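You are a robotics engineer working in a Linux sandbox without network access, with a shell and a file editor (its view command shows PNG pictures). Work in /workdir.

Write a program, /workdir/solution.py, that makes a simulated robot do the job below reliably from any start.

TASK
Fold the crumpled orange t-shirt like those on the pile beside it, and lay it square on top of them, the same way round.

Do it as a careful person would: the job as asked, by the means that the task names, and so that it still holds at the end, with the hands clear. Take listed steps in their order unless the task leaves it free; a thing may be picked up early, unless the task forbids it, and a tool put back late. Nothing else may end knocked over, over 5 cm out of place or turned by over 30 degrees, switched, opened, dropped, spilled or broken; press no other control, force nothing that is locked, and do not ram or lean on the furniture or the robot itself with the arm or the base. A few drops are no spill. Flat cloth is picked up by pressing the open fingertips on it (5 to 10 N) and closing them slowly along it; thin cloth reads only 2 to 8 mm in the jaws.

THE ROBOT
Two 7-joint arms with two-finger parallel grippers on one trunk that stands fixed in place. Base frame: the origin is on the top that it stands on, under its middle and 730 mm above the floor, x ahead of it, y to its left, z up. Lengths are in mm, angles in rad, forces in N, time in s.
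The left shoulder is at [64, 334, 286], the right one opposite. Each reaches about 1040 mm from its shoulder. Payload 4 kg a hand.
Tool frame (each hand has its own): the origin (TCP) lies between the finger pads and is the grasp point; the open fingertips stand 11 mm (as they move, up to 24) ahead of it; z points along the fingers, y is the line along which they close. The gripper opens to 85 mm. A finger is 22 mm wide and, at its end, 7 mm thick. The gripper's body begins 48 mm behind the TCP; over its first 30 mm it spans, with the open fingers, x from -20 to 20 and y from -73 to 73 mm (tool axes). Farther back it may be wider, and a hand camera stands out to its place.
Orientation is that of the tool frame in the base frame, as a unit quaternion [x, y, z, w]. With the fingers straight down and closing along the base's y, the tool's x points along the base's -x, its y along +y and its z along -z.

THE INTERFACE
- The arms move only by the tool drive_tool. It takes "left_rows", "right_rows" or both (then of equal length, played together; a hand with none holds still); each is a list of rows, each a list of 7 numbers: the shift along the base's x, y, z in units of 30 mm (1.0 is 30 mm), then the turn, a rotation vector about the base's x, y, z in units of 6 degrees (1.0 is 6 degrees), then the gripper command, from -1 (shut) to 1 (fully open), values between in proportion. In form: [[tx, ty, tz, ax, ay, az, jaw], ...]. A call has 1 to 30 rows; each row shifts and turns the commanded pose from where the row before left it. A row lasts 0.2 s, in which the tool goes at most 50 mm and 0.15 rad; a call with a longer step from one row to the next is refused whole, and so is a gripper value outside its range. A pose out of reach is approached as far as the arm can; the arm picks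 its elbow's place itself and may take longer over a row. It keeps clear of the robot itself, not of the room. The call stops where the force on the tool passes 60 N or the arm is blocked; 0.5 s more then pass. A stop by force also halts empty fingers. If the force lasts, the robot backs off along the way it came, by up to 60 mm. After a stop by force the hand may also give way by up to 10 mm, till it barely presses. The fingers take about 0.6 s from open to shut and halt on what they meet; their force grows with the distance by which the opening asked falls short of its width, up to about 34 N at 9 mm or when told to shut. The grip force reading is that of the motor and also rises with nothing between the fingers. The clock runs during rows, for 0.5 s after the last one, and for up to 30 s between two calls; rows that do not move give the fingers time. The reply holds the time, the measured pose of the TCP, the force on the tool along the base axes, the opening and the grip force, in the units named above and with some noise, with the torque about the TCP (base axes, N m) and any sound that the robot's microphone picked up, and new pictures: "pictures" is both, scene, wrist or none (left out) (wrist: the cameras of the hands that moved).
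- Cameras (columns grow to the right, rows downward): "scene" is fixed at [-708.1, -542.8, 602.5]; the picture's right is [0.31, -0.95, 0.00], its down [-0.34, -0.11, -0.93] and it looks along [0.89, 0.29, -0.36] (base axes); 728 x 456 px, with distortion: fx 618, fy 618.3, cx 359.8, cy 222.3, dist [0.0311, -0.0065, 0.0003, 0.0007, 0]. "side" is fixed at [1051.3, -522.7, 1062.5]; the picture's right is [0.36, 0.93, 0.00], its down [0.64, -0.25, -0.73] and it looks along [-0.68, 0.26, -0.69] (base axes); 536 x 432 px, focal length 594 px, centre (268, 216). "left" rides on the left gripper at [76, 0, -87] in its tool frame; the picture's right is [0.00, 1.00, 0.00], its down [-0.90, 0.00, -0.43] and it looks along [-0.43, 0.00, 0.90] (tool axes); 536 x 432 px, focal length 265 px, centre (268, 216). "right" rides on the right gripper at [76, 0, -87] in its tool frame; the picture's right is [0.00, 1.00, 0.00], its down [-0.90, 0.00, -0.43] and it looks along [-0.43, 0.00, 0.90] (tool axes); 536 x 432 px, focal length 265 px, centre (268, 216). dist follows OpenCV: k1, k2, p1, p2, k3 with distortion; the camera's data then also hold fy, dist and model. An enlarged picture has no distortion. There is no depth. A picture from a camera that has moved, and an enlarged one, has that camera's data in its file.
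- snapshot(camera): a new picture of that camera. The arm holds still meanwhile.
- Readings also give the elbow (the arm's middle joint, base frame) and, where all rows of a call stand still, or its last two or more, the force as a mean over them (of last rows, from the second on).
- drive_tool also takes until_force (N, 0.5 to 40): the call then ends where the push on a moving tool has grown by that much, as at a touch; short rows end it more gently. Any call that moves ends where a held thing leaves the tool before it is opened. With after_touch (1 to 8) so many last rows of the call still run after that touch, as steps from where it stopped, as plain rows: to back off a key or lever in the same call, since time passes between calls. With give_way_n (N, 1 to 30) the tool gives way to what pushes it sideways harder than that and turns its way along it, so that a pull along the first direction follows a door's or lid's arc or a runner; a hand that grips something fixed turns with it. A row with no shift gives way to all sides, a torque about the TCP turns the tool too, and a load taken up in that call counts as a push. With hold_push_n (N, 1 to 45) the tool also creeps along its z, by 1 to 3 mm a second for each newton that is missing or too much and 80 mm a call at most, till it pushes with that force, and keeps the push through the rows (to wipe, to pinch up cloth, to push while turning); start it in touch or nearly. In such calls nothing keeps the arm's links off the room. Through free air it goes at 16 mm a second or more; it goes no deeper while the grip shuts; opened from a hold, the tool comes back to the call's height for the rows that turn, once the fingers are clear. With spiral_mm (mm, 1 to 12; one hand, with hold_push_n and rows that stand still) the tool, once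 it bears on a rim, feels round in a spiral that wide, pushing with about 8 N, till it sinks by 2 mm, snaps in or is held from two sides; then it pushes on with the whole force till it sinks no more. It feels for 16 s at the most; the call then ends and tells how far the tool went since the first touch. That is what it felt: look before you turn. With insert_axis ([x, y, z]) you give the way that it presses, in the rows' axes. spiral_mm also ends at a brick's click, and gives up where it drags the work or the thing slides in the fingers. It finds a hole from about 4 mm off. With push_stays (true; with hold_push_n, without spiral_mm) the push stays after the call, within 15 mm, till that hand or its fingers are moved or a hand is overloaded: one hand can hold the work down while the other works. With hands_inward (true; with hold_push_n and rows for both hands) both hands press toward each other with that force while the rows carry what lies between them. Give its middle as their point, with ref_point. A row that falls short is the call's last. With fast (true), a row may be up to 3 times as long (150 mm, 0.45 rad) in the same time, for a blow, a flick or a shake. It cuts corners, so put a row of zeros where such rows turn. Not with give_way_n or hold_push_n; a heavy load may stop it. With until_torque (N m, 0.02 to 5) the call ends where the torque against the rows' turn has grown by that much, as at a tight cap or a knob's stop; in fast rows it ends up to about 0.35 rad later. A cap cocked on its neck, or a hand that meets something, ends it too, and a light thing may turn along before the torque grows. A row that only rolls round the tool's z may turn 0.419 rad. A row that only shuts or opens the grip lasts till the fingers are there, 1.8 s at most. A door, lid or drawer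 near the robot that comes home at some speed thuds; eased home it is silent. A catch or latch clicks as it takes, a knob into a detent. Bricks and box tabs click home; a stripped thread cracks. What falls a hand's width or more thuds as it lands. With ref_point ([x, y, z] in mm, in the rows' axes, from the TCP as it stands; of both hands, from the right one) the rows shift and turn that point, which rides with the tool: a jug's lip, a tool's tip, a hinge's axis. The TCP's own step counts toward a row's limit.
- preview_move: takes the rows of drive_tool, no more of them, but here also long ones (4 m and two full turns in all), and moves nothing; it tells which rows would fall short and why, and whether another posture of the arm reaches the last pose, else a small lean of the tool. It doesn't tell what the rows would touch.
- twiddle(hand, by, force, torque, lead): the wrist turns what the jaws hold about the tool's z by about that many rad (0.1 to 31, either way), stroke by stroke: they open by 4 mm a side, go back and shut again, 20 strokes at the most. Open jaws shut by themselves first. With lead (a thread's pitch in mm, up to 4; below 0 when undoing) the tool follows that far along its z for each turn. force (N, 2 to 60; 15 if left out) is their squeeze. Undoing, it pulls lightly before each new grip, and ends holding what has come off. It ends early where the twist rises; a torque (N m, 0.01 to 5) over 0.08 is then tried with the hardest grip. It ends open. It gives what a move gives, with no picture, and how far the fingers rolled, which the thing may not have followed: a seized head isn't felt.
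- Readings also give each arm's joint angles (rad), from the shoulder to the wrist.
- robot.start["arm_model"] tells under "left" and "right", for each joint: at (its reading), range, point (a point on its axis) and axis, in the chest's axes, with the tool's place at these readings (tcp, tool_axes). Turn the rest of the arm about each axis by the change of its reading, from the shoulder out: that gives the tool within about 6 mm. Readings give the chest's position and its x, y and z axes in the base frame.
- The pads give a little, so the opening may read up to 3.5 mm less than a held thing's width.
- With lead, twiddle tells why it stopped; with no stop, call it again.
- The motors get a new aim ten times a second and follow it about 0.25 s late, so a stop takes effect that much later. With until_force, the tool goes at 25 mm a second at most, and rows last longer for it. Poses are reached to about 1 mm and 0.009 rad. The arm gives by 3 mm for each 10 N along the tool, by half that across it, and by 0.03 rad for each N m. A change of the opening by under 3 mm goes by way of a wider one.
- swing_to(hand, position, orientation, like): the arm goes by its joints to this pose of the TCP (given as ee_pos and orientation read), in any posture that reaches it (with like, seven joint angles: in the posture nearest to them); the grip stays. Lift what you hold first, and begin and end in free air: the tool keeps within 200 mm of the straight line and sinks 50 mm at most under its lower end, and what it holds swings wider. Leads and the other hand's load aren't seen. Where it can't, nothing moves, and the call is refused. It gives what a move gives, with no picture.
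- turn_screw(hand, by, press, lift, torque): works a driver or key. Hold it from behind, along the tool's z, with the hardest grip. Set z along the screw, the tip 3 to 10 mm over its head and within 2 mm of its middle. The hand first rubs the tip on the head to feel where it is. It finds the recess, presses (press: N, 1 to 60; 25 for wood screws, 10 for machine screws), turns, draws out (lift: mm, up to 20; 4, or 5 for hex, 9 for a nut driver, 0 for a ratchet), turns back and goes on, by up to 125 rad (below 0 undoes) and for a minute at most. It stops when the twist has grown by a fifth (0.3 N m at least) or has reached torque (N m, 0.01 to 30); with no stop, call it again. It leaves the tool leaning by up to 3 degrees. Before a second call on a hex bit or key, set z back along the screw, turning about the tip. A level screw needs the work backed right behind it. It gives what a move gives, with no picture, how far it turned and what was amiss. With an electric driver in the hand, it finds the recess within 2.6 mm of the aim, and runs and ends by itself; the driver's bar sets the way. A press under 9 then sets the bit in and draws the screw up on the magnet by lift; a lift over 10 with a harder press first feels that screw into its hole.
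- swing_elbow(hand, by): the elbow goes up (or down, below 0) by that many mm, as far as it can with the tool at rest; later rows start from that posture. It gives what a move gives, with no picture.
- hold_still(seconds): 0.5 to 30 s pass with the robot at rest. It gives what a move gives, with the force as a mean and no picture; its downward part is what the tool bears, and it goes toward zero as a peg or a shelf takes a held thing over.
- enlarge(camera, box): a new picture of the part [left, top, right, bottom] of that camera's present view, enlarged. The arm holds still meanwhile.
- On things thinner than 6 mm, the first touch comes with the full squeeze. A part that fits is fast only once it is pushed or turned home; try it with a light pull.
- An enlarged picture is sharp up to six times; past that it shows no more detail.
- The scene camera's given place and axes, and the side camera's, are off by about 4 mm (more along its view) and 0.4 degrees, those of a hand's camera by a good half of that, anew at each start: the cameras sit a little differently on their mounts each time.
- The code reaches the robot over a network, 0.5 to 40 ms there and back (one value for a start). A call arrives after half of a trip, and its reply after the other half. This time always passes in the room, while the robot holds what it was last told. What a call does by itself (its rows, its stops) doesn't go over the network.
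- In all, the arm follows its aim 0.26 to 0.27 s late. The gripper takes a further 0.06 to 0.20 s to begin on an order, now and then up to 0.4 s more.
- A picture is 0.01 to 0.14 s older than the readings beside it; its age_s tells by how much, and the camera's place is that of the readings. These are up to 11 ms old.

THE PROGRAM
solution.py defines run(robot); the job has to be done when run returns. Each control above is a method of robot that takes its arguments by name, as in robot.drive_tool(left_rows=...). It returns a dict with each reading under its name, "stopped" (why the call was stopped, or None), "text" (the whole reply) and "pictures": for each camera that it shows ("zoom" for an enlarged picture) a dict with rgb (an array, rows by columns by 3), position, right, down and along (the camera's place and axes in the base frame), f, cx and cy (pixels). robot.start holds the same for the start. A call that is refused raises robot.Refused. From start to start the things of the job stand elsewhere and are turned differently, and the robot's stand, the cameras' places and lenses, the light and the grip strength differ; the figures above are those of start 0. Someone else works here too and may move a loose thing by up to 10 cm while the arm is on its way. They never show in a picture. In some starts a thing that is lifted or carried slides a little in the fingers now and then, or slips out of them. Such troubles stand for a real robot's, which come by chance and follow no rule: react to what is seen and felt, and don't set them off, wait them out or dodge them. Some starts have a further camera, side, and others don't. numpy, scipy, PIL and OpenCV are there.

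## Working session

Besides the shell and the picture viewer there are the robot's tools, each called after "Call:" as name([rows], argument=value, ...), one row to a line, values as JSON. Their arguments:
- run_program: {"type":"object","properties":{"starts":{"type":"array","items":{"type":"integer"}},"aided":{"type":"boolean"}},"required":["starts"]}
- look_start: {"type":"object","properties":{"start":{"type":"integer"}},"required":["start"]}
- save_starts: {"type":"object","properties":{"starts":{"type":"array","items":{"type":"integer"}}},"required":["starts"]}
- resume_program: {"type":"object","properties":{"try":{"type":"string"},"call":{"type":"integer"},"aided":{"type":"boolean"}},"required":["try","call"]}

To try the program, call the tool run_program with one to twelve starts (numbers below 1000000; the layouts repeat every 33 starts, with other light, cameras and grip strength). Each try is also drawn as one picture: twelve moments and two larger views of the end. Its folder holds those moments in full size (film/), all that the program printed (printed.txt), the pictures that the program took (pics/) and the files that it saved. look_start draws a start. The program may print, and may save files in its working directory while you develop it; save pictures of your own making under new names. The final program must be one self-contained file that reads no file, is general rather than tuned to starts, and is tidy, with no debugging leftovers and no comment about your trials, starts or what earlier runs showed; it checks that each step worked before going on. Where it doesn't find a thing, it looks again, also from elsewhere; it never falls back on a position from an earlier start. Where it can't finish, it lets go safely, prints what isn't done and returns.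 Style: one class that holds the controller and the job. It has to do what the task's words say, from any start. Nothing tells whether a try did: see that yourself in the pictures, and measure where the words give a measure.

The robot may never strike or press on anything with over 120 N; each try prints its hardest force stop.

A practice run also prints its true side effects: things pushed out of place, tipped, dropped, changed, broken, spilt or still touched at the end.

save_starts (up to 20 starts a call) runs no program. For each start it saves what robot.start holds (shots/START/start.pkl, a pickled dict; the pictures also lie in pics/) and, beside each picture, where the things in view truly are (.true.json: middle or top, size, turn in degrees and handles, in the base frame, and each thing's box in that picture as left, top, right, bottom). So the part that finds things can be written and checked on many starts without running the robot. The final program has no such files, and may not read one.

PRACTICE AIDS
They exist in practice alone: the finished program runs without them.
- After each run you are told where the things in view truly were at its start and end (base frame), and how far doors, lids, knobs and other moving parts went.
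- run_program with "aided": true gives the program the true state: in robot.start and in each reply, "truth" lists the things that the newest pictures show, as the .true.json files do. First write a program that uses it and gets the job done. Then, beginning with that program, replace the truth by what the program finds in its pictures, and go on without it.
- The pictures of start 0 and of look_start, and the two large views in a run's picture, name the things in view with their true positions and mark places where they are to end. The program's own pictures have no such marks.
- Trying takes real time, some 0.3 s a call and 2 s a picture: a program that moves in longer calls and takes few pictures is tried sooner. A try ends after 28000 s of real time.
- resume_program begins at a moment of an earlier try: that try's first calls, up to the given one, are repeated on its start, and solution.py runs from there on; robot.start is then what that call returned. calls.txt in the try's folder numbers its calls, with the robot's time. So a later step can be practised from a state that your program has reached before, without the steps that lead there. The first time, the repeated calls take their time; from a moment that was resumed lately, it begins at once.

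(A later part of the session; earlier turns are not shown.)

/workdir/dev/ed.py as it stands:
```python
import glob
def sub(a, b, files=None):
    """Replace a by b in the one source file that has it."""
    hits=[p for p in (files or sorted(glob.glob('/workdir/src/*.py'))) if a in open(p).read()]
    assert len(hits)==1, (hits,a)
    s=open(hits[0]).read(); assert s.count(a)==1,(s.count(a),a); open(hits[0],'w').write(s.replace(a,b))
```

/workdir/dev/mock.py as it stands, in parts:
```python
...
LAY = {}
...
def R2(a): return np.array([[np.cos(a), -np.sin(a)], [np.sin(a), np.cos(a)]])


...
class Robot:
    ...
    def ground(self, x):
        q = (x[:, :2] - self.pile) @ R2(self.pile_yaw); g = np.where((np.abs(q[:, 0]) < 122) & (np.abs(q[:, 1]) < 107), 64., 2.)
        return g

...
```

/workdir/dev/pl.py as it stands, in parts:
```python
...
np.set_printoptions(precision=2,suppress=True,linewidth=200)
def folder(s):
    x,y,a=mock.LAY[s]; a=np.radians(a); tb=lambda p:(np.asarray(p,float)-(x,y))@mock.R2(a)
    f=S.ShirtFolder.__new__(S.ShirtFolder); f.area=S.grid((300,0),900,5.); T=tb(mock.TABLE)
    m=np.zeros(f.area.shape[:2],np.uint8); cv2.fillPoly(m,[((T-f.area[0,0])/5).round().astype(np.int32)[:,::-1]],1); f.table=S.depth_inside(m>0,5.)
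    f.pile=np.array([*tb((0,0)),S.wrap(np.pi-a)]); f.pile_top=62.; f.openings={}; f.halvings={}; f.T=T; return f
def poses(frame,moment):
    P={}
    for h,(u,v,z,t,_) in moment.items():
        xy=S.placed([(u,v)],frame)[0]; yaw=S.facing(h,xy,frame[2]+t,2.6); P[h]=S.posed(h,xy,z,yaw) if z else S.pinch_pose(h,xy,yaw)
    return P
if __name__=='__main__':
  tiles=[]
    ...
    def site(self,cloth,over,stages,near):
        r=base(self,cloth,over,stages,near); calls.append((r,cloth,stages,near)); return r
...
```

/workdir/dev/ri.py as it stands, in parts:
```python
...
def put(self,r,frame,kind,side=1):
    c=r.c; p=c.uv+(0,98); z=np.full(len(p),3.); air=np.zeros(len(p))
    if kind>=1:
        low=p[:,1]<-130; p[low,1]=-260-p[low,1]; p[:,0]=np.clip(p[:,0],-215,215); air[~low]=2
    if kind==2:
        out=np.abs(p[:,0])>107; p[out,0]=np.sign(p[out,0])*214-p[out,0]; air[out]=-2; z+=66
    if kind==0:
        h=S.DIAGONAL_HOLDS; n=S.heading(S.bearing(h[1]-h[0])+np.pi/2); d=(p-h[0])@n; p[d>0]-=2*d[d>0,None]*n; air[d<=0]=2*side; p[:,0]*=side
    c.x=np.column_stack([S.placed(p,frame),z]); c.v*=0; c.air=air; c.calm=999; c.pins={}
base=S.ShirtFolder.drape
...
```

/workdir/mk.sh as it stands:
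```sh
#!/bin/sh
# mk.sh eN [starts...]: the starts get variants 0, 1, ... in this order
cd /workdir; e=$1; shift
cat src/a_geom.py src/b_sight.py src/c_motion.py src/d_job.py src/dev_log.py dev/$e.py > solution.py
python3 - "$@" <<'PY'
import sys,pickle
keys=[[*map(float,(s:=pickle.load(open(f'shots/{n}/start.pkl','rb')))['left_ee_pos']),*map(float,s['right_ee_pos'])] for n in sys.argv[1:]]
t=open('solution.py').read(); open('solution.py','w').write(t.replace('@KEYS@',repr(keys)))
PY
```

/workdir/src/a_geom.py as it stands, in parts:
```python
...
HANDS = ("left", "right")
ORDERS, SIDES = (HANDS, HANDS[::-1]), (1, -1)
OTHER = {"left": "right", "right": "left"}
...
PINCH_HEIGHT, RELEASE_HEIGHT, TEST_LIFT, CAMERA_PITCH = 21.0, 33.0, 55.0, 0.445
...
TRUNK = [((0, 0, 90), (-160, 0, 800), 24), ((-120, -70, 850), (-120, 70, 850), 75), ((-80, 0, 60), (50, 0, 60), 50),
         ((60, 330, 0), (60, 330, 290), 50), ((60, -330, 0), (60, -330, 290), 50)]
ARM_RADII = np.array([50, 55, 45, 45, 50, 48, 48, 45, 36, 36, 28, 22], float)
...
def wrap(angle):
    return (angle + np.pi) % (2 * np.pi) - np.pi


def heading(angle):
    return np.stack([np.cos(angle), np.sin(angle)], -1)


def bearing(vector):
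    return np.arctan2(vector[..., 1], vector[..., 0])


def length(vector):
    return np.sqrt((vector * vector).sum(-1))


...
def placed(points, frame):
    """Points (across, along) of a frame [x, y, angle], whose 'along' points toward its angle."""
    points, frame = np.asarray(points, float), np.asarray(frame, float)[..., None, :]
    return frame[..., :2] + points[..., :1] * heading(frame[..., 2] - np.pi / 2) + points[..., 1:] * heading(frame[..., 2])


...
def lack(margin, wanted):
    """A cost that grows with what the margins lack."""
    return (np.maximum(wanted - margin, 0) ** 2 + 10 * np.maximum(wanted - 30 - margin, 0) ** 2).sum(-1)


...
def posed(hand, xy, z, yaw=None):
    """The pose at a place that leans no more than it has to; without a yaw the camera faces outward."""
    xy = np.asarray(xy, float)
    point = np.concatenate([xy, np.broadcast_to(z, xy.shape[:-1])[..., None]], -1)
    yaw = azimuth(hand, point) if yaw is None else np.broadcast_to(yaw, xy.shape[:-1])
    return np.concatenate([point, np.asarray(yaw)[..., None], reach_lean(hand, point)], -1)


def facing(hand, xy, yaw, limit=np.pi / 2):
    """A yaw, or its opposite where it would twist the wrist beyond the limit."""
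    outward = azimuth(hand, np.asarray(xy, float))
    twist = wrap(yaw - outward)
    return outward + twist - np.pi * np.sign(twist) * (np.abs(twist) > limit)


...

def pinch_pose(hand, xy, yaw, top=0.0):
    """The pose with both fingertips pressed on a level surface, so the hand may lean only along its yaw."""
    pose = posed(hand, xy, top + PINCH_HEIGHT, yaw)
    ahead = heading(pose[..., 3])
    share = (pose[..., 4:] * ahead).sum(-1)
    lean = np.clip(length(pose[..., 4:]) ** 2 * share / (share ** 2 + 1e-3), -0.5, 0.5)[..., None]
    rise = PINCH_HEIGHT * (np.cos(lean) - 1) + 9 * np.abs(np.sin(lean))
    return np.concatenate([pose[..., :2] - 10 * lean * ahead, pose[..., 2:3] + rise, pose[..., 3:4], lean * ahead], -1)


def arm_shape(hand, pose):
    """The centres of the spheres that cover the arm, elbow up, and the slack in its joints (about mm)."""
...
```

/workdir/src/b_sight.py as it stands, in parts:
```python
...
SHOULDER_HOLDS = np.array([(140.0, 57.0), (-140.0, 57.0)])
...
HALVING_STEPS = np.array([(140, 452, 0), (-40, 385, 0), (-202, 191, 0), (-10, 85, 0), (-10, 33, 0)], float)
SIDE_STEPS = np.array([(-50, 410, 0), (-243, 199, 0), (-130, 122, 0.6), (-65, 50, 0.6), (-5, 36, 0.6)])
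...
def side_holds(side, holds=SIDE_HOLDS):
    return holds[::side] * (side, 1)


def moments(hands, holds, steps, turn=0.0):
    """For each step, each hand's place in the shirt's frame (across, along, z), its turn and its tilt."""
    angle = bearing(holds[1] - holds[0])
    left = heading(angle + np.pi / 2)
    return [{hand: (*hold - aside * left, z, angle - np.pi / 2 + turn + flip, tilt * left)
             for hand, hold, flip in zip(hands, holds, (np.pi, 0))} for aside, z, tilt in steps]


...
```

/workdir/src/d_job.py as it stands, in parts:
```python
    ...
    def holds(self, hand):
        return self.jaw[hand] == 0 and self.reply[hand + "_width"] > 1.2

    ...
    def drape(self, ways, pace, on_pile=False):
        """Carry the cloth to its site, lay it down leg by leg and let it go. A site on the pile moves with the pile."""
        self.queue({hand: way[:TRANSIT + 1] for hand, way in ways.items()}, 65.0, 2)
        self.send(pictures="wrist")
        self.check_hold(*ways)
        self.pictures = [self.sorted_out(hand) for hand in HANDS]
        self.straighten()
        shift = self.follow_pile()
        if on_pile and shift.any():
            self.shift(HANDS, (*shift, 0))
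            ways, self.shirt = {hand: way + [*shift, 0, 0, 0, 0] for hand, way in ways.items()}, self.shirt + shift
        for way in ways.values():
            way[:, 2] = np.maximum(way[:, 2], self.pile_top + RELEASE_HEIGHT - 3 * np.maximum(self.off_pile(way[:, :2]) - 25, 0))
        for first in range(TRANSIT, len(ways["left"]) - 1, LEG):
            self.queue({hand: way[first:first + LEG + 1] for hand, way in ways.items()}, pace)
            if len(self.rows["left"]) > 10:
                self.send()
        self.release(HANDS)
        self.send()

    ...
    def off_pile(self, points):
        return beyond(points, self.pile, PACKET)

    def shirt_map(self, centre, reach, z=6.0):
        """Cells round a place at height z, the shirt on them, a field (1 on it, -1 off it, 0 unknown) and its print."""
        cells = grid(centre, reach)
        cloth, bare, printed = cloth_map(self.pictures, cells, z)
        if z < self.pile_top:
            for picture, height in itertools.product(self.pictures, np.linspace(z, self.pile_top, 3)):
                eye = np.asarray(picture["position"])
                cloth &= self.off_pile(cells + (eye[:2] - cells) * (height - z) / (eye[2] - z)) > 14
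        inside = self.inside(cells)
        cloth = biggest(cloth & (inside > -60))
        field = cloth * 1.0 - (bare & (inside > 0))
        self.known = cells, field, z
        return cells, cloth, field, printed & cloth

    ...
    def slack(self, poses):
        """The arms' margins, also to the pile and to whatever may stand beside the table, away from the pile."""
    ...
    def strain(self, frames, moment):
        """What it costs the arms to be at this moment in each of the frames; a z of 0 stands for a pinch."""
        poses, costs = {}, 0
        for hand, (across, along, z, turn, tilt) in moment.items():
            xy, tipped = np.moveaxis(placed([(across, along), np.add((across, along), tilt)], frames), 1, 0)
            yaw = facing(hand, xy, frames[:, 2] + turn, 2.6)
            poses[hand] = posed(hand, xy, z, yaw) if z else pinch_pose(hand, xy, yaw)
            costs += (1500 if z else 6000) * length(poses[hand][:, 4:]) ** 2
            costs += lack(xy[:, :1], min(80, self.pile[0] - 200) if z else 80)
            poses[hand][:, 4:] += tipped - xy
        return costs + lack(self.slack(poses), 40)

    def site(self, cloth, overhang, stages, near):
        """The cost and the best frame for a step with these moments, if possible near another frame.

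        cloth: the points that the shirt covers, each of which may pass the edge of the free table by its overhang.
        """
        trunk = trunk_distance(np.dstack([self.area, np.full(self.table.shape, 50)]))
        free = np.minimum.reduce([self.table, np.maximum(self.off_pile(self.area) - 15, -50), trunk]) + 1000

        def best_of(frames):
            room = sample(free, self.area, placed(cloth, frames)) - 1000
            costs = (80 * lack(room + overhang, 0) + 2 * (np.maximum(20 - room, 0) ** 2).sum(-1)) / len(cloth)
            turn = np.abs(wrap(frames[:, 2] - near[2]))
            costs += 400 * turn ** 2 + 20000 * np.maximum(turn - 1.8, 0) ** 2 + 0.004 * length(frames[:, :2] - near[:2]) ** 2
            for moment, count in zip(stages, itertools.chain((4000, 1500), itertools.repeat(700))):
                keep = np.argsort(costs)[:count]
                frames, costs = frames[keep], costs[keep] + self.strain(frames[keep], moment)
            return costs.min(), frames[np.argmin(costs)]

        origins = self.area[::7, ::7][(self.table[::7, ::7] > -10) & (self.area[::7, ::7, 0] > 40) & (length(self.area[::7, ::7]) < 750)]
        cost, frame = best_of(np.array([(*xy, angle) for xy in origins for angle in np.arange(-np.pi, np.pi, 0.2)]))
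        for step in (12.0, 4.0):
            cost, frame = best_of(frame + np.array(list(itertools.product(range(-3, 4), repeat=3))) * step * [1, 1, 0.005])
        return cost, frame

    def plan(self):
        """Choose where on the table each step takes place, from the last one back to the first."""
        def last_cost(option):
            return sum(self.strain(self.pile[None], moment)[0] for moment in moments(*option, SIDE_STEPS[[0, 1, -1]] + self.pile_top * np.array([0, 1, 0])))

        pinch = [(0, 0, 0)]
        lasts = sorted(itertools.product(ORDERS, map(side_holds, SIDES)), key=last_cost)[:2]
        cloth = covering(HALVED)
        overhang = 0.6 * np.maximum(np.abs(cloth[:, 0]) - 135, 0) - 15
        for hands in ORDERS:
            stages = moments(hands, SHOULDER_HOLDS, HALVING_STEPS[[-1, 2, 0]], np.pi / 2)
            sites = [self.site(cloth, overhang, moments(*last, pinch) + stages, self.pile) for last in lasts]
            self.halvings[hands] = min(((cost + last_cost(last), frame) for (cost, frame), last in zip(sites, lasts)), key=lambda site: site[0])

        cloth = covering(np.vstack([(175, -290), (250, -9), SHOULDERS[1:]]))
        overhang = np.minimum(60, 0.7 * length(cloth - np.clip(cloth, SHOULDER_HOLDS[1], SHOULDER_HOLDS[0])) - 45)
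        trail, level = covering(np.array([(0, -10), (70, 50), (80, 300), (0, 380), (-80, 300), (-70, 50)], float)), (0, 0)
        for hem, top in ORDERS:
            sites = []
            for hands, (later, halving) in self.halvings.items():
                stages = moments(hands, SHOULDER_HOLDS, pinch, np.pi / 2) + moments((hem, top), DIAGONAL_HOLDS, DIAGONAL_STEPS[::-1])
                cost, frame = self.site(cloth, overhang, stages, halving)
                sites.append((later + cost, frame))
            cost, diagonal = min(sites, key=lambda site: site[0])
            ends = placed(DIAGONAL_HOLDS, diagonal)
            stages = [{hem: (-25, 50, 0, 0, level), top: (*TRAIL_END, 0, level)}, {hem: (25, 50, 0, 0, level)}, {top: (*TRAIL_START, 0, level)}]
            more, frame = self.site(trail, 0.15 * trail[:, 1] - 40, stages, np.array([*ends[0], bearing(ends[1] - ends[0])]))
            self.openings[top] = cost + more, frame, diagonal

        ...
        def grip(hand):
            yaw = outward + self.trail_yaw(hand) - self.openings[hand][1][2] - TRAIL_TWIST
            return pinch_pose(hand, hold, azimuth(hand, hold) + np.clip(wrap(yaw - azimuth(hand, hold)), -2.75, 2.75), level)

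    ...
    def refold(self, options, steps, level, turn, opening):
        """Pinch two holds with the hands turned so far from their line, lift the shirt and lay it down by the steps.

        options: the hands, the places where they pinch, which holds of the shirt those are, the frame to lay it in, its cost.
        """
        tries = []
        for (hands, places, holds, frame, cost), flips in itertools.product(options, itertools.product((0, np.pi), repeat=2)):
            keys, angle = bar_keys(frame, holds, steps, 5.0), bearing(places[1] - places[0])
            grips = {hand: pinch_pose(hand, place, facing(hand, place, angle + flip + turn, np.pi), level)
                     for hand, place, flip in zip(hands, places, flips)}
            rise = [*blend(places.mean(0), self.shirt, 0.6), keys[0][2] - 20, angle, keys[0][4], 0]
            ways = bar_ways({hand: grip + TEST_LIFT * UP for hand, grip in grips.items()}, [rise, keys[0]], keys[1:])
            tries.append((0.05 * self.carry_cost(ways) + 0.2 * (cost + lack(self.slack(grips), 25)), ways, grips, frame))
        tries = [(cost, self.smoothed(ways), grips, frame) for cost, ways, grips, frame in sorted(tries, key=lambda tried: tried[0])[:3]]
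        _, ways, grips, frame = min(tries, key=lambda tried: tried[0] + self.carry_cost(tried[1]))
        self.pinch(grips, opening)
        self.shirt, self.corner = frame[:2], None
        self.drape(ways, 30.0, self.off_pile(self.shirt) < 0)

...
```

View /workdir/dev/o.png

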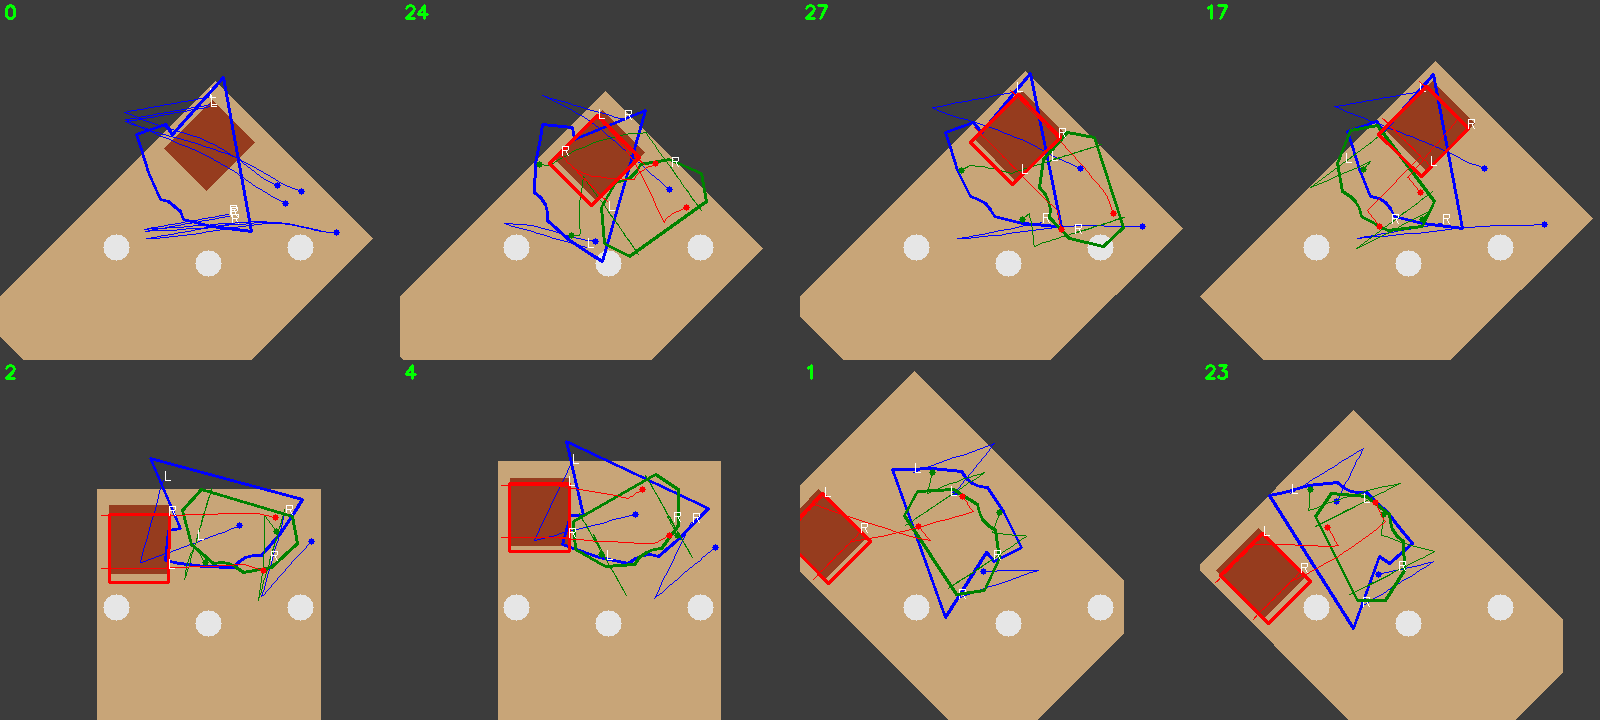

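```bash
cd /workdir; cat > dev/hs.py <<'E'
import sys; sys.path.insert(0,'dev')
from pl import *
import itertools
def show(s,xt,yt,at):
    f=folder(s); x,y,a=mock.LAY[s]; a=np.radians(a); fr=np.array([*((np.array([xt,yt],float)-(x,y))@mock.R2(a)),S.wrap(np.radians(at)-a)])
    print('layout',s,'site',fr.round(2))
    def line(fr,stages):
        out=[]
        for m in stages:
            P=poses(fr,m); sl=f.slack(P); out.append('%6d(m%4d@%2d l%.2f)'%(f.strain(fr[None],m)[0],sl.min(),sl.argmin(),max(S.length(p[4:]) for p in P.values())))
        return ' '.join(out)
    for hands in S.ORDERS: print('  halve',hands[0],line(fr,S.moments(hands,S.SHOULDER_HOLDS,S.HALVING_STEPS[[-1,2,0]],np.pi/2)))
    for hands,side in itertools.product(S.ORDERS,S.SIDES):
        h=S.side_holds(side); print('  last',hands[0].ljust(5),side,line(fr,S.moments(hands,h,[(0,0,0)])),'| pile',line(f.pile,S.moments(hands,h,S.SIDE_STEPS[[0,1,-1]]+62*np.array([0,1,0]))))
if __name__=='__main__':
  for s in (0,24):
    show(s,25,-240,90); show(s,-262,-5,180); show(s,25,-260,-90)
E
python3 dev/hs.py
```

```text
layout 0 site [ 272.94 -190.92    0.79]
  halve left   1822(m   4@37 l0.02)   1365(m  15@52 l0.31)  58225(m -42@39 l0.46)
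  halve right      3(m  38@55 l0.00)   2008(m   9@52 l0.00)      2(m  57@ 0 l0.04)
  last left  1    696(m  22@77 l0.08) | pile  46486(m -42@39 l0.37)  48746(m -46@38 l0.01) 105629(m -22@38 l0.00)
  last left  -1  98929(m -49@40 l0.46) | pile      6(m  39@43 l0.05)     35(m  34@43 l0.06)    427(m  35@43 l0.00)
  last right 1  12528(m -17@40 l0.32) | pile    101(m  38@42 l0.25)     17(m  35@42 l0.00) 110642(m  35@42 l0.00)
  last right -1   3307(m   6@34 l0.00) | pile  63704(m -47@41 l0.36)  48006(m -42@40 l0.03)  24365(m  -1@39 l0.00)
layout 0 site [236.17 178.19   2.36]
  halve left    565(m  22@32 l0.11)      0(m  99@19 l0.00)  47088(m -13@36 l0.17)
  halve right   4065(m  -1@37 l0.18)  22891(m -27@37 l0.00)  88588(m -52@46 l0.71)
  last left  1   6552(m  -4@60 l0.00) | pile  46486(m -42@39 l0.37)  48746(m -46@38 l0.01) 105629(m -22@38 l0.00)
  last left  -1  46539(m -31@40 l0.38) | pile      6(m  39@43 l0.05)     35(m  34@43 l0.06)    427(m  35@43 l0.00)
  last right 1  20850(m -19@40 l0.33) | pile    101(m  38@42 l0.25)     17(m  35@42 l0.00) 110642(m  35@42 l0.00)
  last right -1   5804(m  -3@77 l0.00) | pile  63704(m -47@41 l0.36)  48006(m -42@40 l0.03)  24365(m  -1@39 l0.00)
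layout 0 site [ 258.8  -205.06   -2.36]
  halve left      8(m  37@71 l0.05)      0(m 108@ 1 l0.00)  64136(m -28@46 l0.24)
  halve right  13660(m -20@39 l0.25)  22534(m -31@40 l0.05)  14933(m   6@ 1 l0.79)
  last left  1  65277(m -39@40 l0.41) | pile  46486(m -42@39 l0.37)  48746(m -46@38 l0.01) 105629(m -22@38 l0.00)
  last left  -1   1652(m   9@77 l0.04) | pile      6(m  39@43 l0.05)     35(m  34@43 l0.06)    427(m  35@43 l0.00)
  last right 1   3390(m   9@60 l0.00) | pile    101(m  38@42 l0.25)     17(m  35@42 l0.00) 110642(m  35@42 l0.00)
  last right -1   4782(m   0@40 l0.26) | pile  63704(m -47@41 l0.36)  48006(m -42@40 l0.03)  24365(m  -1@39 l0.00)
layout 24 site [ 236.88 -156.27    0.79]
  halve left    750(m  19@37 l0.00)   4913(m  13@52 l0.18)  72988(m -65@38 l0.33)
  halve right    253(m  24@32 l0.00)   5204(m   8@52 l0.06)      1(m  61@ 2 l0.03)
  last left  1    697(m  22@77 l0.00) | pile  40696(m -40@39 l0.24)  34410(m -37@38 l0.00) 104822(m  -6@38 l0.00)
  last left  -1  57149(m -44@40 l0.43) | pile      8(m  37@43 l0.04)     24(m  35@43 l0.04)   9068(m  35@43 l0.00)
  last right 1  44983(m -43@40 l0.43) | pile     78(m  38@42 l0.22)     17(m  35@42 l0.00) 103451(m  35@42 l0.00)
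  last right -1    831(m  21@60 l0.00) | pile  82324(m -46@41 l0.23)  40058(m -38@40 l0.04)   7923(m   4@39 l0.00)
layout 24 site [200.11 212.84   2.36]
  halve left   1226(m   9@54 l0.24)      0(m 101@ 1 l0.00) 178369(m -50@37 l0.28)
  halve right   1909(m   6@37 l0.32)  12590(m -16@37 l0.01) 229578(m -53@42 l0.79)
  last left  1   6555(m  -4@60 l0.02) | pile  40696(m -40@39 l0.24)  34410(m -37@38 l0.00) 104822(m  -6@38 l0.00)
  last left  -1  83808(m -53@40 l0.50) | pile      8(m  37@43 l0.04)     24(m  35@43 l0.04)   9068(m  35@43 l0.00)
  last right 1  95732(m -53@40 l0.50) | pile     78(m  38@42 l0.22)     17(m  35@42 l0.00) 103451(m  35@42 l0.00)
  last right -1   7344(m  -4@77 l0.00) | pile  82324(m -46@41 l0.23)  40058(m -38@40 l0.04)   7923(m   4@39 l0.00)
layout 24 site [ 222.74 -170.41   -2.36]
  halve left    845(m  12@14 l0.15)      0(m  96@ 1 l0.00)  95696(m -22@43 l0.15)
  halve right   3532(m   0@14 l0.16)  11176(m -17@40 l0.00)  54113(m   8@36 l0.69)
  last left  1  31636(m -31@40 l0.38) | pile  40696(m -40@39 l0.24)  34410(m -37@38 l0.00) 104822(m  -6@38 l0.00)
  last left  -1   1629(m   9@77 l0.00) | pile      8(m  37@43 l0.04)     24(m  35@43 l0.04)   9068(m  35@43 l0.00)
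  last right 1   2427(m   9@60 l0.00) | pile     78(m  38@42 l0.22)     17(m  35@42 l0.00) 103451(m  35@42 l0.00)
  last right -1  26093(m -30@40 l0.37) | pile  82324(m -46@41 l0.23)  40058(m -38@40 l0.04)   7923(m   4@39 l0.00)
```

```bash
cd /workdir; cat > /tmp/t.py <<'E'
import sys; sys.path.insert(0,'dev')
from pl import *
f=folder(0); fr=np.array([272.94,-190.92,0.79])
for hands,side in ((S.HANDS,-1),(S.HANDS[::-1],1)):
  m=S.moments(hands,S.side_holds(side),[(0,0,0)])[0]; P=poses(fr,m); print(m); print(P)
  for h in P: print(S.arm_shape(h,P[h])[0].round()[[1,2,3,4,5,6,11]].tolist())
  print(f.slack(P).round())
E
python3 /tmp/t.py
```

```text
{'left': (np.float64(-106.0), np.float64(75.0), 0, np.float64(0.0), array([0., 0.])), 'right': (np.float64(-106.0), np.float64(-108.0), 0, np.float64(-3.141592653589793), array([0., 0.]))}
{'left': array([250.43, -63.04,  21.  ,   0.79,   0.  ,   0.  ]), 'right': array([ 124.89, -189.73,   22.81,    0.79,   -0.33,   -0.33])}
[[181.0, 80.0, 602.0], [204.0, 32.0, 512.0], [227.0, -15.0, 421.0], [250.0, -63.0, 331.0], [250.0, -63.0, 246.0], [250.0, -63.0, 166.0], [250.0, -63.0, 31.0]]
[[209.0, -111.0, 613.0], [214.0, -104.0, 509.0], [218.0, -98.0, 404.0], [223.0, -91.0, 300.0], [196.0, -118.0, 224.0], [171.0, -144.0, 152.0], [128.0, -187.0, 32.0]]
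[289. 160. 447. 392. 609. 156. 178. 221. 225. 226. 230. 183. 137. 174. 154. 101. 181. 140. 439.  62. 444. 244. 653. 415. 178. 259. 249. 208. 189. 151. 111. 112.  94.  81. 111.  87. 182.  83.  47.
  -5. -50. -31. -30.  29.  -2.  -2.  65.  30. 256. 258. 258. 260. 240. 300. 256. 284. 633. 384. 144. 198.  22.  23.  30.  36. 256. 258. 258. 261. 240. 300. 278. 283. 540. 318. 124.  79. 167. 167.
 102. 210.]
{'right': (np.float64(106.0), np.float64(-108.0), 0, np.float64(3.141592653589793), array([-0.,  0.])), 'left': (np.float64(106.0), np.float64(75.0), 0, np.float64(0.0), array([-0.,  0.]))}
{'right': array([ 274.47, -339.97,   22.77,   -2.35,   -0.23,   -0.23]), 'left': array([ 401.03, -212.25,   21.  ,    0.79,   -0.  ,   -0.  ])}
[[300.0, -280.0, 628.0], [315.0, -277.0, 524.0], [329.0, -274.0, 421.0], [343.0, -271.0, 317.0], [324.0, -290.0, 236.0], [307.0, -308.0, 160.0], [277.0, -338.0, 32.0]]
[[256.0, 18.0, 489.0], [305.0, -59.0, 436.0], [353.0, -136.0, 384.0], [401.0, -212.0, 331.0], [401.0, -212.0, 246.0], [401.0, -212.0, 166.0], [401.0, -212.0, 31.0]]
[437.  64. 473. 244. 883.  59. 177. 313. 255. 209. 191. 169. 150. 118. 126. 167. 110. 145.  86. 205. 293. 596. 642. 173. 179. 259. 298. 269. 263. 263. 263. 316. 289. 263. 352. 289. 151. 189. 113.
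  35. -17.  13.  38.  91.  84.  84. 152. 132. 140. 111.  86.  48.  88.  49.  65.  71. 591. 355. 144. 231. 178. 181. 254. 212. 222. 198. 118. 136.  60.  88.  80.  72. 633. 384. 144. 198.  33.  22.
  30.  36.]
```

```bash
cd /workdir; python3 - <<'E'
import sys; sys.path.insert(0,'dev')
from ed import sub
sub('''def pinch_pose(hand, xy, yaw, top=0.0):
    """The pose with both fingertips pressed on a level surface, so the hand may lean only along its yaw."""
    pose = posed(hand, xy, top + PINCH_HEIGHT, yaw)
    ahead = heading(pose[..., 3])
    share = (pose[..., 4:] * ahead).sum(-1)
    lean = np.clip(length(pose[..., 4:]) ** 2 * share / (share ** 2 + 1e-3), -0.5, 0.5)[..., None]
    rise = PINCH_HEIGHT * (np.cos(lean) - 1) + 9 * np.abs(np.sin(lean))
    return np.concatenate([pose[..., :2] - 10 * lean * ahead, pose[..., 2:3] + rise, pose[..., 3:4], lean * ahead], -1)
''','''def pinch_pose(hand, xy, yaw, top=0.0, partner=None):
    """The pose with both fingertips pressed on a level surface, so the hand may lean only along its yaw.

    It gives way to a partner whose wrist leans toward it.
    """
    pose = posed(hand, xy, top + PINCH_HEIGHT, yaw)
    ahead = heading(pose[..., 3])
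    share = (pose[..., 4:] * ahead).sum(-1)
    lean = length(pose[..., 4:]) ** 2 * share / (share ** 2 + 1e-3)
    if partner is not None:
        apart = heading(bearing(pose - partner))
        lean += np.minimum((partner[..., 4:] * apart).sum(-1) + 0.05, 0) * (apart * ahead).sum(-1)
    lean = np.clip(lean, -0.5, 0.5)[..., None]
    rise = PINCH_HEIGHT * (np.cos(lean) - 1) + 9 * np.abs(np.sin(lean))
    return np.concatenate([pose[..., :2] - 10 * lean * ahead, pose[..., 2:3] + rise, pose[..., 3:4], lean * ahead], -1)


def pinch_poses(aims, top=0.0):
    """The same for one hand or both, each with its place and its yaw."""
    alone = {hand: pinch_pose(hand, *aim, top) for hand, aim in aims.items()}
    return {hand: pinch_pose(hand, *aim, top, alone.get(OTHER[hand])) for hand, aim in aims.items()}
''')
sub('''        poses, costs = {}, 0
        for hand, (across, along, z, turn, tilt) in moment.items():
            xy, tipped = np.moveaxis(placed([(across, along), np.add((across, along), tilt)], frames), 1, 0)
            yaw = facing(hand, xy, frames[:, 2] + turn, 2.6)
            poses[hand] = posed(hand, xy, z, yaw) if z else pinch_pose(hand, xy, yaw)
            costs += (1500 if z else 6000) * length(poses[hand][:, 4:]) ** 2
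            costs += lack(xy[:, :1], min(80, self.pile[0] - 200) if z else 80)
            poses[hand][:, 4:] += tipped - xy
        return costs + lack(self.slack(poses), 40)
''','''        poses, aims, costs = {}, {}, 0
        for hand, (across, along, z, turn, tilt) in moment.items():
            xy, tipped = np.moveaxis(placed([(across, along), np.add((across, along), tilt)], frames), 1, 0)
            yaw = facing(hand, xy, frames[:, 2] + turn, 2.6)
            costs += lack(xy[:, :1], min(80, self.pile[0] - 200) if z else 80)
            if z:
                poses[hand] = posed(hand, xy, z, yaw)
                costs += 1500 * length(poses[hand][:, 4:]) ** 2
                poses[hand][:, 4:] += tipped - xy
            else:
                aims[hand] = xy, yaw
        grips = pinch_poses(aims)
        return costs + sum(6000 * length(grip[:, 4:]) ** 2 for grip in grips.values()) + lack(self.slack({**poses, **grips}), 40)
''')
sub('''            grips = {hand: pinch_pose(hand, place, facing(hand, place, angle + flip + turn, np.pi), level)
                     for hand, place, flip in zip(hands, places, flips)}
''','''            grips = pinch_poses({hand: (place, facing(hand, place, angle + flip + turn, np.pi))
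                                 for hand, place, flip in zip(hands, places, flips)}, level)
''')
sub("overhang = 0.6 * np.maximum(np.abs(cloth[:, 0]) - 135, 0) - 15","overhang = 0.9 * np.maximum(np.abs(cloth[:, 0]) - 135, 0) - 15")
sub('''    P={}
    for h,(u,v,z,t,_) in moment.items():
        xy=S.placed([(u,v)],frame)[0]; yaw=S.facing(h,xy,frame[2]+t,2.6); P[h]=S.posed(h,xy,z,yaw) if z else S.pinch_pose(h,xy,yaw)
    return P''','''    P={}; A={}
    for h,(u,v,z,t,tilt) in moment.items():
        xy,tp=S.placed([(u,v),np.add((u,v),tilt)],frame); yaw=S.facing(h,xy,frame[2]+t,2.6)
        if z: P[h]=S.posed(h,xy,z,yaw); P[h][4:]+=tp-xy
        else: A[h]=xy,yaw
    return {**P,**S.pinch_poses(A)}''',['dev/pl.py'])
E
./mk.sh e11; python3 dev/pl.py 0 24 27 17 2 4 11 3
```

```text
0 t 2.2 halvings [17085, 13738] openings {'right': 20990, 'left': 22903}
     trail 959 [ 358.  -181.    -2.3] 115(m43@1 l0.3) 0(m79@31 l0.0) 237(m52@2 l0.4)
     diag 6293 [283.   57.    2.4] 1751(m8@32 l0.0) 1(m46@35 l0.0) 431(m29@54 l0.0)
     half 13269 [ 240. -157.    1.] 6442(m0@60 l0.5) 1460(m7@32 l0.0) 3355(m17@34 l0.0) 2(m59@2 l0.0)
24 t 2.2 halvings [36922, 37858] openings {'right': 51343, 'left': 51080}
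     trail 2036 [ 326.  -231.     2.3] 304(m31@19 l0.2) 120(m29@30 l0.0) 877(m42@0 l0.8)
     diag 12122 [252. 138.   2.] 323(m26@61 l0.0) 3373(m12@33 l0.0) 1271(m22@19 l0.7)
     half 27820 [ 228.  -157.     1.3] 6171(m2@15 l0.5) 8113(m-5@33 l0.0) 2692(m11@35 l0.5) 3113(m-1@37 l0.1)
27 t 2.5 halvings [7456, 7927] openings {'right': 11103, 'left': 12670}
     trail 771 [ 396.  -219.    -2.3] 50(m43@1 l0.2) 0(m79@31 l0.0) 232(m52@2 l0.4)
     diag 2876 [298.   26.    2.5] 102(m29@62 l0.0) 18(m47@0 l0.1) 116(m29@54 l0.0)
     half 7361 [ 255.  -243.     1.9] 3280(m12@19 l0.5) 2794(m6@61 l0.6) 250(m42@0 l0.4) 229(m45@19 l0.0)
17 t 2.4 halvings [3394, 5446] openings {'right': 5942, 'left': 6081}
     trail 739 [ 400.  -223.    -2.3] 42(m40@18 l0.2) 0(m79@31 l0.0) 231(m52@2 l0.4)
     diag 1810 [294.   18.    2.4] 9(m36@32 l0.0) 26(m46@0 l0.1) 132(m29@54 l0.0)
     half 3211 [279.  119.    2.1] 642(m25@43 l0.2) 948(m18@32 l0.0) 0(m86@19 l0.0) 566(m41@18 l0.1)
2 t 2.3 halvings [2862, 3781] openings {'right': 4418, 'left': 9772}
     trail 611 [396.  -18.   -1.8] 0(m48@1 l0.0) 0(m106@23 l0.0) 317(m41@0 l0.5)
     diag 946 [329.  -95.   -2.7] 15(m36@16 l0.0) 2(m38@70 l0.0) 235(m32@19 l0.3)
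     half 1025 [ 302.  -103.     2.8] 0(m59@70 l0.0) 199(m31@60 l0.3) 59(m34@54 l0.0) 228(m28@19 l0.1)
4 t 2.4 halvings [1096, 2225] openings {'right': 2095, 'left': 3660}
     trail 629 [427. -49.  -2.] 3(m44@1 l0.0) 0(m175@30 l0.0) 325(m41@0 l0.5)
     diag 370 [341.  -99.   -2.9] 5(m51@19 l0.0) 1(m38@70 l0.0) 99(m41@19 l0.3)
     half 666 [337.  -75.   -2.5] 17(m35@43 l0.0) 0(m47@16 l0.0) 0(m39@70 l0.0) 10(m39@19 l0.1)
11 t 2.6 halvings [1561, 2854] openings {'right': 2342, 'left': 3629}
     trail 689 [ 492.  -103.    -2.3] 11(m43@1 l0.1) 0(m132@0 l0.0) 395(m41@0 l0.5)
     diag 92 [ 380.  -115.    -3.2] 8(m50@19 l0.0) 7(m37@67 l0.0) 9(m44@19 l0.1)
     half 570 [408. -80.  -3.] 28(m34@43 l0.0) 0(m39@60 l0.0) 0(m53@70 l0.0) 12(m38@19 l0.1)
3 t 2.7 halvings [7367, 8242] openings {'right': 8169, 'left': 9111}
     trail 703 [ 485.  -142.    -2.2] 2(m44@1 l0.0) 0(m105@0 l0.0) 332(m41@0 l0.5)
     diag 99 [ 392. -103.    3.] 0(m53@19 l0.0) 12(m42@0 l0.1) 0(m39@54 l0.0)
     half 627 [ 493.  -130.     2.7] 0(m40@78 l0.0) 0(m142@19 l0.0) 103(m41@0 l0.3) 0(m48@19 l0.0)
```

View /workdir/dev/o.png

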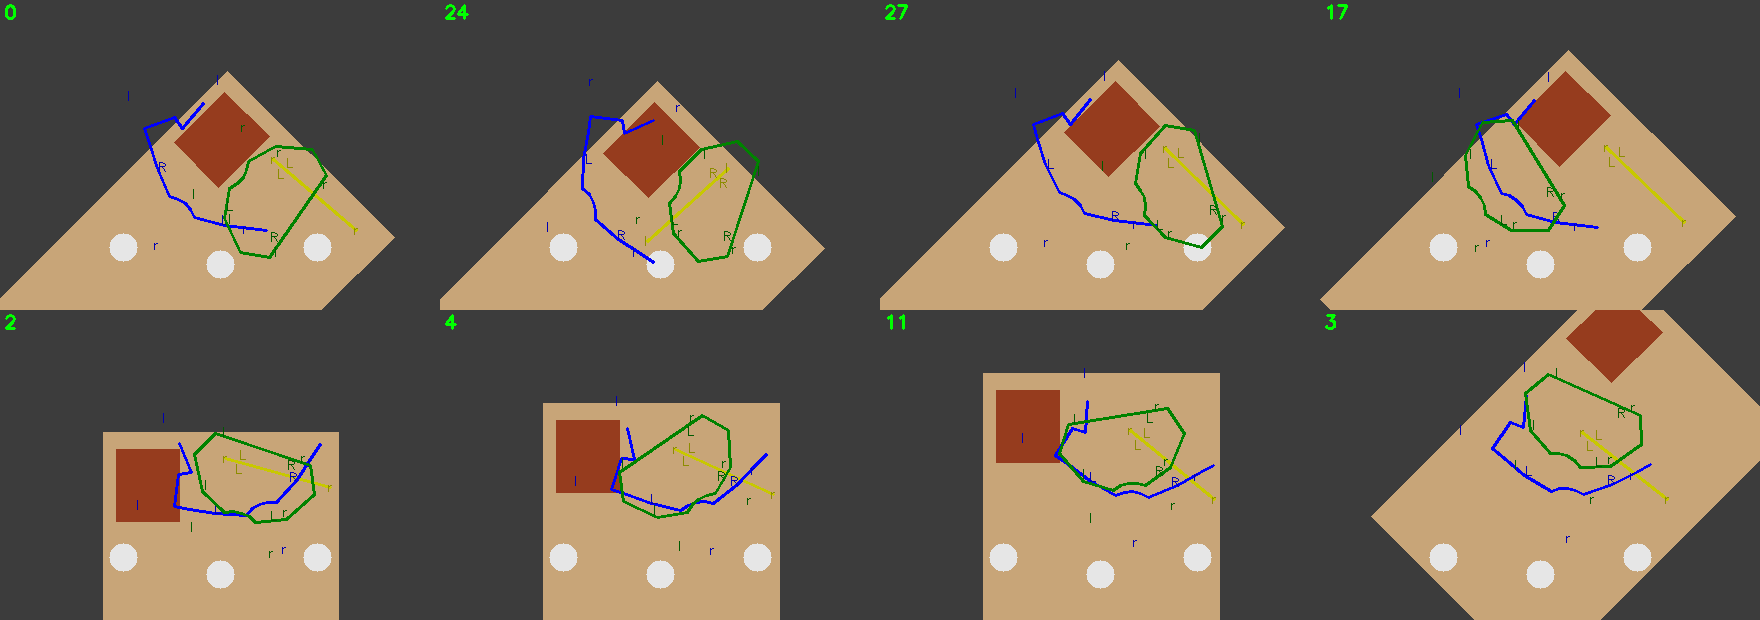

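```bash
cd /workdir; python3 - <<'E'
import sys; sys.path.insert(0,'dev')
from ed import sub
sub("((60, 330, 0), (60, 330, 290), 50), ((60, -330, 0), (60, -330, 290), 50)]","((60, 330, 0), (60, 330, 280), 60), ((60, -330, 0), (60, -330, 280), 60)]")
sub("""            way[:, 2] = np.maximum(way[:, 2], self.pile_top + RELEASE_HEIGHT - 3 * np.maximum(self.off_pile(way[:, :2]) - 25, 0))
""","""            way[:, 2] = np.maximum(way[:, 2], self.lowest(way[:, :2]))
""")
sub('''    def shirt_map(self''','''    def lowest(self, points):
        """How low a hand may let go of the cloth, for the pile's sake."""
        return self.pile_top + RELEASE_HEIGHT - 2 * np.maximum(self.off_pile(points) - 35, 0)

    def shirt_map(self''')
sub("poses[hand] = posed(hand, xy, z, yaw)\n","poses[hand] = posed(hand, xy, np.maximum(z, self.lowest(xy)), yaw)\n")
sub("free = np.minimum.reduce([self.table, np.maximum(self.off_pile(self.area) - 15, -50), trunk]) + 1000","free = np.minimum.reduce([self.table, np.maximum(self.off_pile(self.area) - 15, -30), 2 * trunk]) + 1000")
sub("""        overhang = 0.9 * np.maximum(np.abs(cloth[:, 0]) - 135, 0) - 15
        for hands in ORDERS:
            stages = moments(hands, SHOULDER_HOLDS, HALVING_STEPS[[-1, 2, 0]], np.pi / 2)
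            sites = [self.site(cloth, overhang, moments(*last, pinch) + stages, self.pile) for last in lasts]
""","""        overhangs = [np.interp(cloth[:, 0] * np.sign(holds[0, 0]), (-215, -110, -70, 135, 215), (55, 30, -15, -15, 55)) for _, holds in lasts]
        for hands in ORDERS:
            stages = moments(hands, SHOULDER_HOLDS, HALVING_STEPS[[-1, 2, 0]], np.pi / 2)
            sites = [self.site(cloth, overhang, moments(*last, pinch) + stages, self.pile) for last, overhang in zip(lasts, overhangs)]
""")
sub("if z: P[h]=S.posed(h,xy,z,yaw);","if z: P[h]=S.posed(h,xy,max(z,F[0].lowest(xy)),yaw);",['dev/pl.py'])
sub("f.T=T; return f","f.T=T; F[:]=[f]; return f",['dev/pl.py'])
sub("def folder(s):","F=[]\ndef folder(s):",['dev/pl.py'])
sub("c.x=np.column_stack([S.placed(p,frame),z]);","c.x=np.column_stack([S.placed(p,frame),z]); c.x[:,2]=np.maximum(z,r.ground(c.x)+1);",['dev/ri.py'])
E
./mk.sh e11; python3 dev/pl.py 0 24 27 17 2 4 11 3
```

```text
0 t 2.2 halvings [19682, 14647] openings {'right': 22256, 'left': 23837}
     trail 1290 [ 288.  -115.    -1.9] 62(m43@1 l0.2) 0(m75@31 l0.0) 245(m49@1 l0.4)
     diag 6318 [283.   57.    2.4] 1751(m8@32 l0.0) 1(m46@35 l0.0) 431(m29@54 l0.0)
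     half 14178 [ 236.  -157.     0.9] 6342(m1@60 l0.5) 1433(m6@32 l0.0) 4761(m14@34 l0.0) 1(m60@2 l0.0)
24 t 2.2 halvings [38799, 38824] openings {'right': 53518, 'left': 52953}
     trail 2036 [ 326.  -231.     2.3] 304(m31@19 l0.2) 120(m29@30 l0.0) 877(m42@0 l0.8)
     diag 12118 [252. 138.   2.] 327(m26@61 l0.0) 3373(m12@33 l0.0) 1271(m22@19 l0.7)
     half 29698 [ 228.  -153.     1.3] 6015(m2@15 l0.5) 9576(m-8@33 l0.0) 3727(m4@35 l0.4) 3484(m-2@37 l0.1)
27 t 2.5 halvings [8246, 8210] openings {'right': 11883, 'left': 13634}
     trail 771 [ 396.  -219.    -2.3] 50(m43@1 l0.2) 0(m79@31 l0.0) 232(m52@2 l0.4)
     diag 2866 [298.   26.    2.5] 102(m29@62 l0.0) 18(m47@0 l0.1) 116(m29@54 l0.0)
     half 8151 [ 259.  -239.     1.9] 3601(m12@19 l0.5) 3225(m6@61 l0.6) 244(m41@32 l0.4) 124(m46@19 l0.0)
17 t 2.5 halvings [3394, 5446] openings {'right': 5942, 'left': 6246}
     trail 739 [ 400.  -223.    -2.3] 42(m40@18 l0.2) 0(m79@31 l0.0) 231(m52@2 l0.4)
     diag 1810 [294.   18.    2.4] 9(m36@32 l0.0) 26(m46@0 l0.1) 132(m29@54 l0.0)
     half 3211 [279.  119.    2.1] 642(m25@43 l0.2) 948(m18@32 l0.0) 0(m86@19 l0.0) 566(m41@18 l0.1)
2 t 2.2 halvings [2862, 3967] openings {'right': 4418, 'left': 9772}
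     trail 611 [396.  -18.   -1.8] 0(m48@1 l0.0) 0(m106@23 l0.0) 317(m41@0 l0.5)
     diag 946 [329.  -95.   -2.7] 15(m36@16 l0.0) 2(m38@70 l0.0) 235(m32@19 l0.3)
     half 1025 [ 302.  -103.     2.8] 0(m59@70 l0.0) 199(m31@60 l0.3) 59(m34@54 l0.0) 228(m28@19 l0.1)
4 t 2.1 halvings [1096, 2225] openings {'right': 2095, 'left': 3660}
     trail 629 [427. -49.  -2.] 3(m44@1 l0.0) 0(m174@6 l0.0) 325(m41@0 l0.5)
     diag 370 [341.  -99.   -2.9] 5(m51@19 l0.0) 1(m38@70 l0.0) 99(m41@19 l0.3)
     half 666 [337.  -75.   -2.5] 17(m35@43 l0.0) 0(m47@16 l0.0) 0(m39@70 l0.0) 10(m39@19 l0.1)
11 t 2.2 halvings [1561, 2854] openings {'right': 2342, 'left': 3629}
     trail 689 [ 492.  -103.    -2.3] 11(m43@1 l0.1) 0(m132@0 l0.0) 395(m41@0 l0.5)
     diag 92 [ 380.  -115.    -3.2] 8(m50@19 l0.0) 7(m37@67 l0.0) 9(m44@19 l0.1)
     half 570 [408. -80.  -3.] 28(m34@43 l0.0) 0(m39@60 l0.0) 0(m53@70 l0.0) 12(m38@19 l0.1)
3 t 2.3 halvings [7367, 8242] openings {'right': 8169, 'left': 9111}
     trail 703 [ 485.  -142.    -2.2] 2(m44@1 l0.0) 0(m105@0 l0.0) 332(m41@0 l0.5)
     diag 99 [ 392. -103.    3.] 0(m53@19 l0.0) 12(m42@0 l0.1) 0(m39@54 l0.0)
     half 627 [ 493.  -130.     2.7] 0(m40@78 l0.0) 0(m142@19 l0.0) 103(m41@0 l0.3) 0(m48@19 l0.0)Traceback (most recent call last):
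  File "<stdin>", line 7, in <module>
  File "/workdir/dev/ed.py", line 5, in sub
    assert len(hits)==1, (hits,a)
           ^^^^^^^^^^^^
AssertionError: (['/workdir/src/d_job.py', '/workdir/src/dev_log.py'], '    def shirt_map(self')
```

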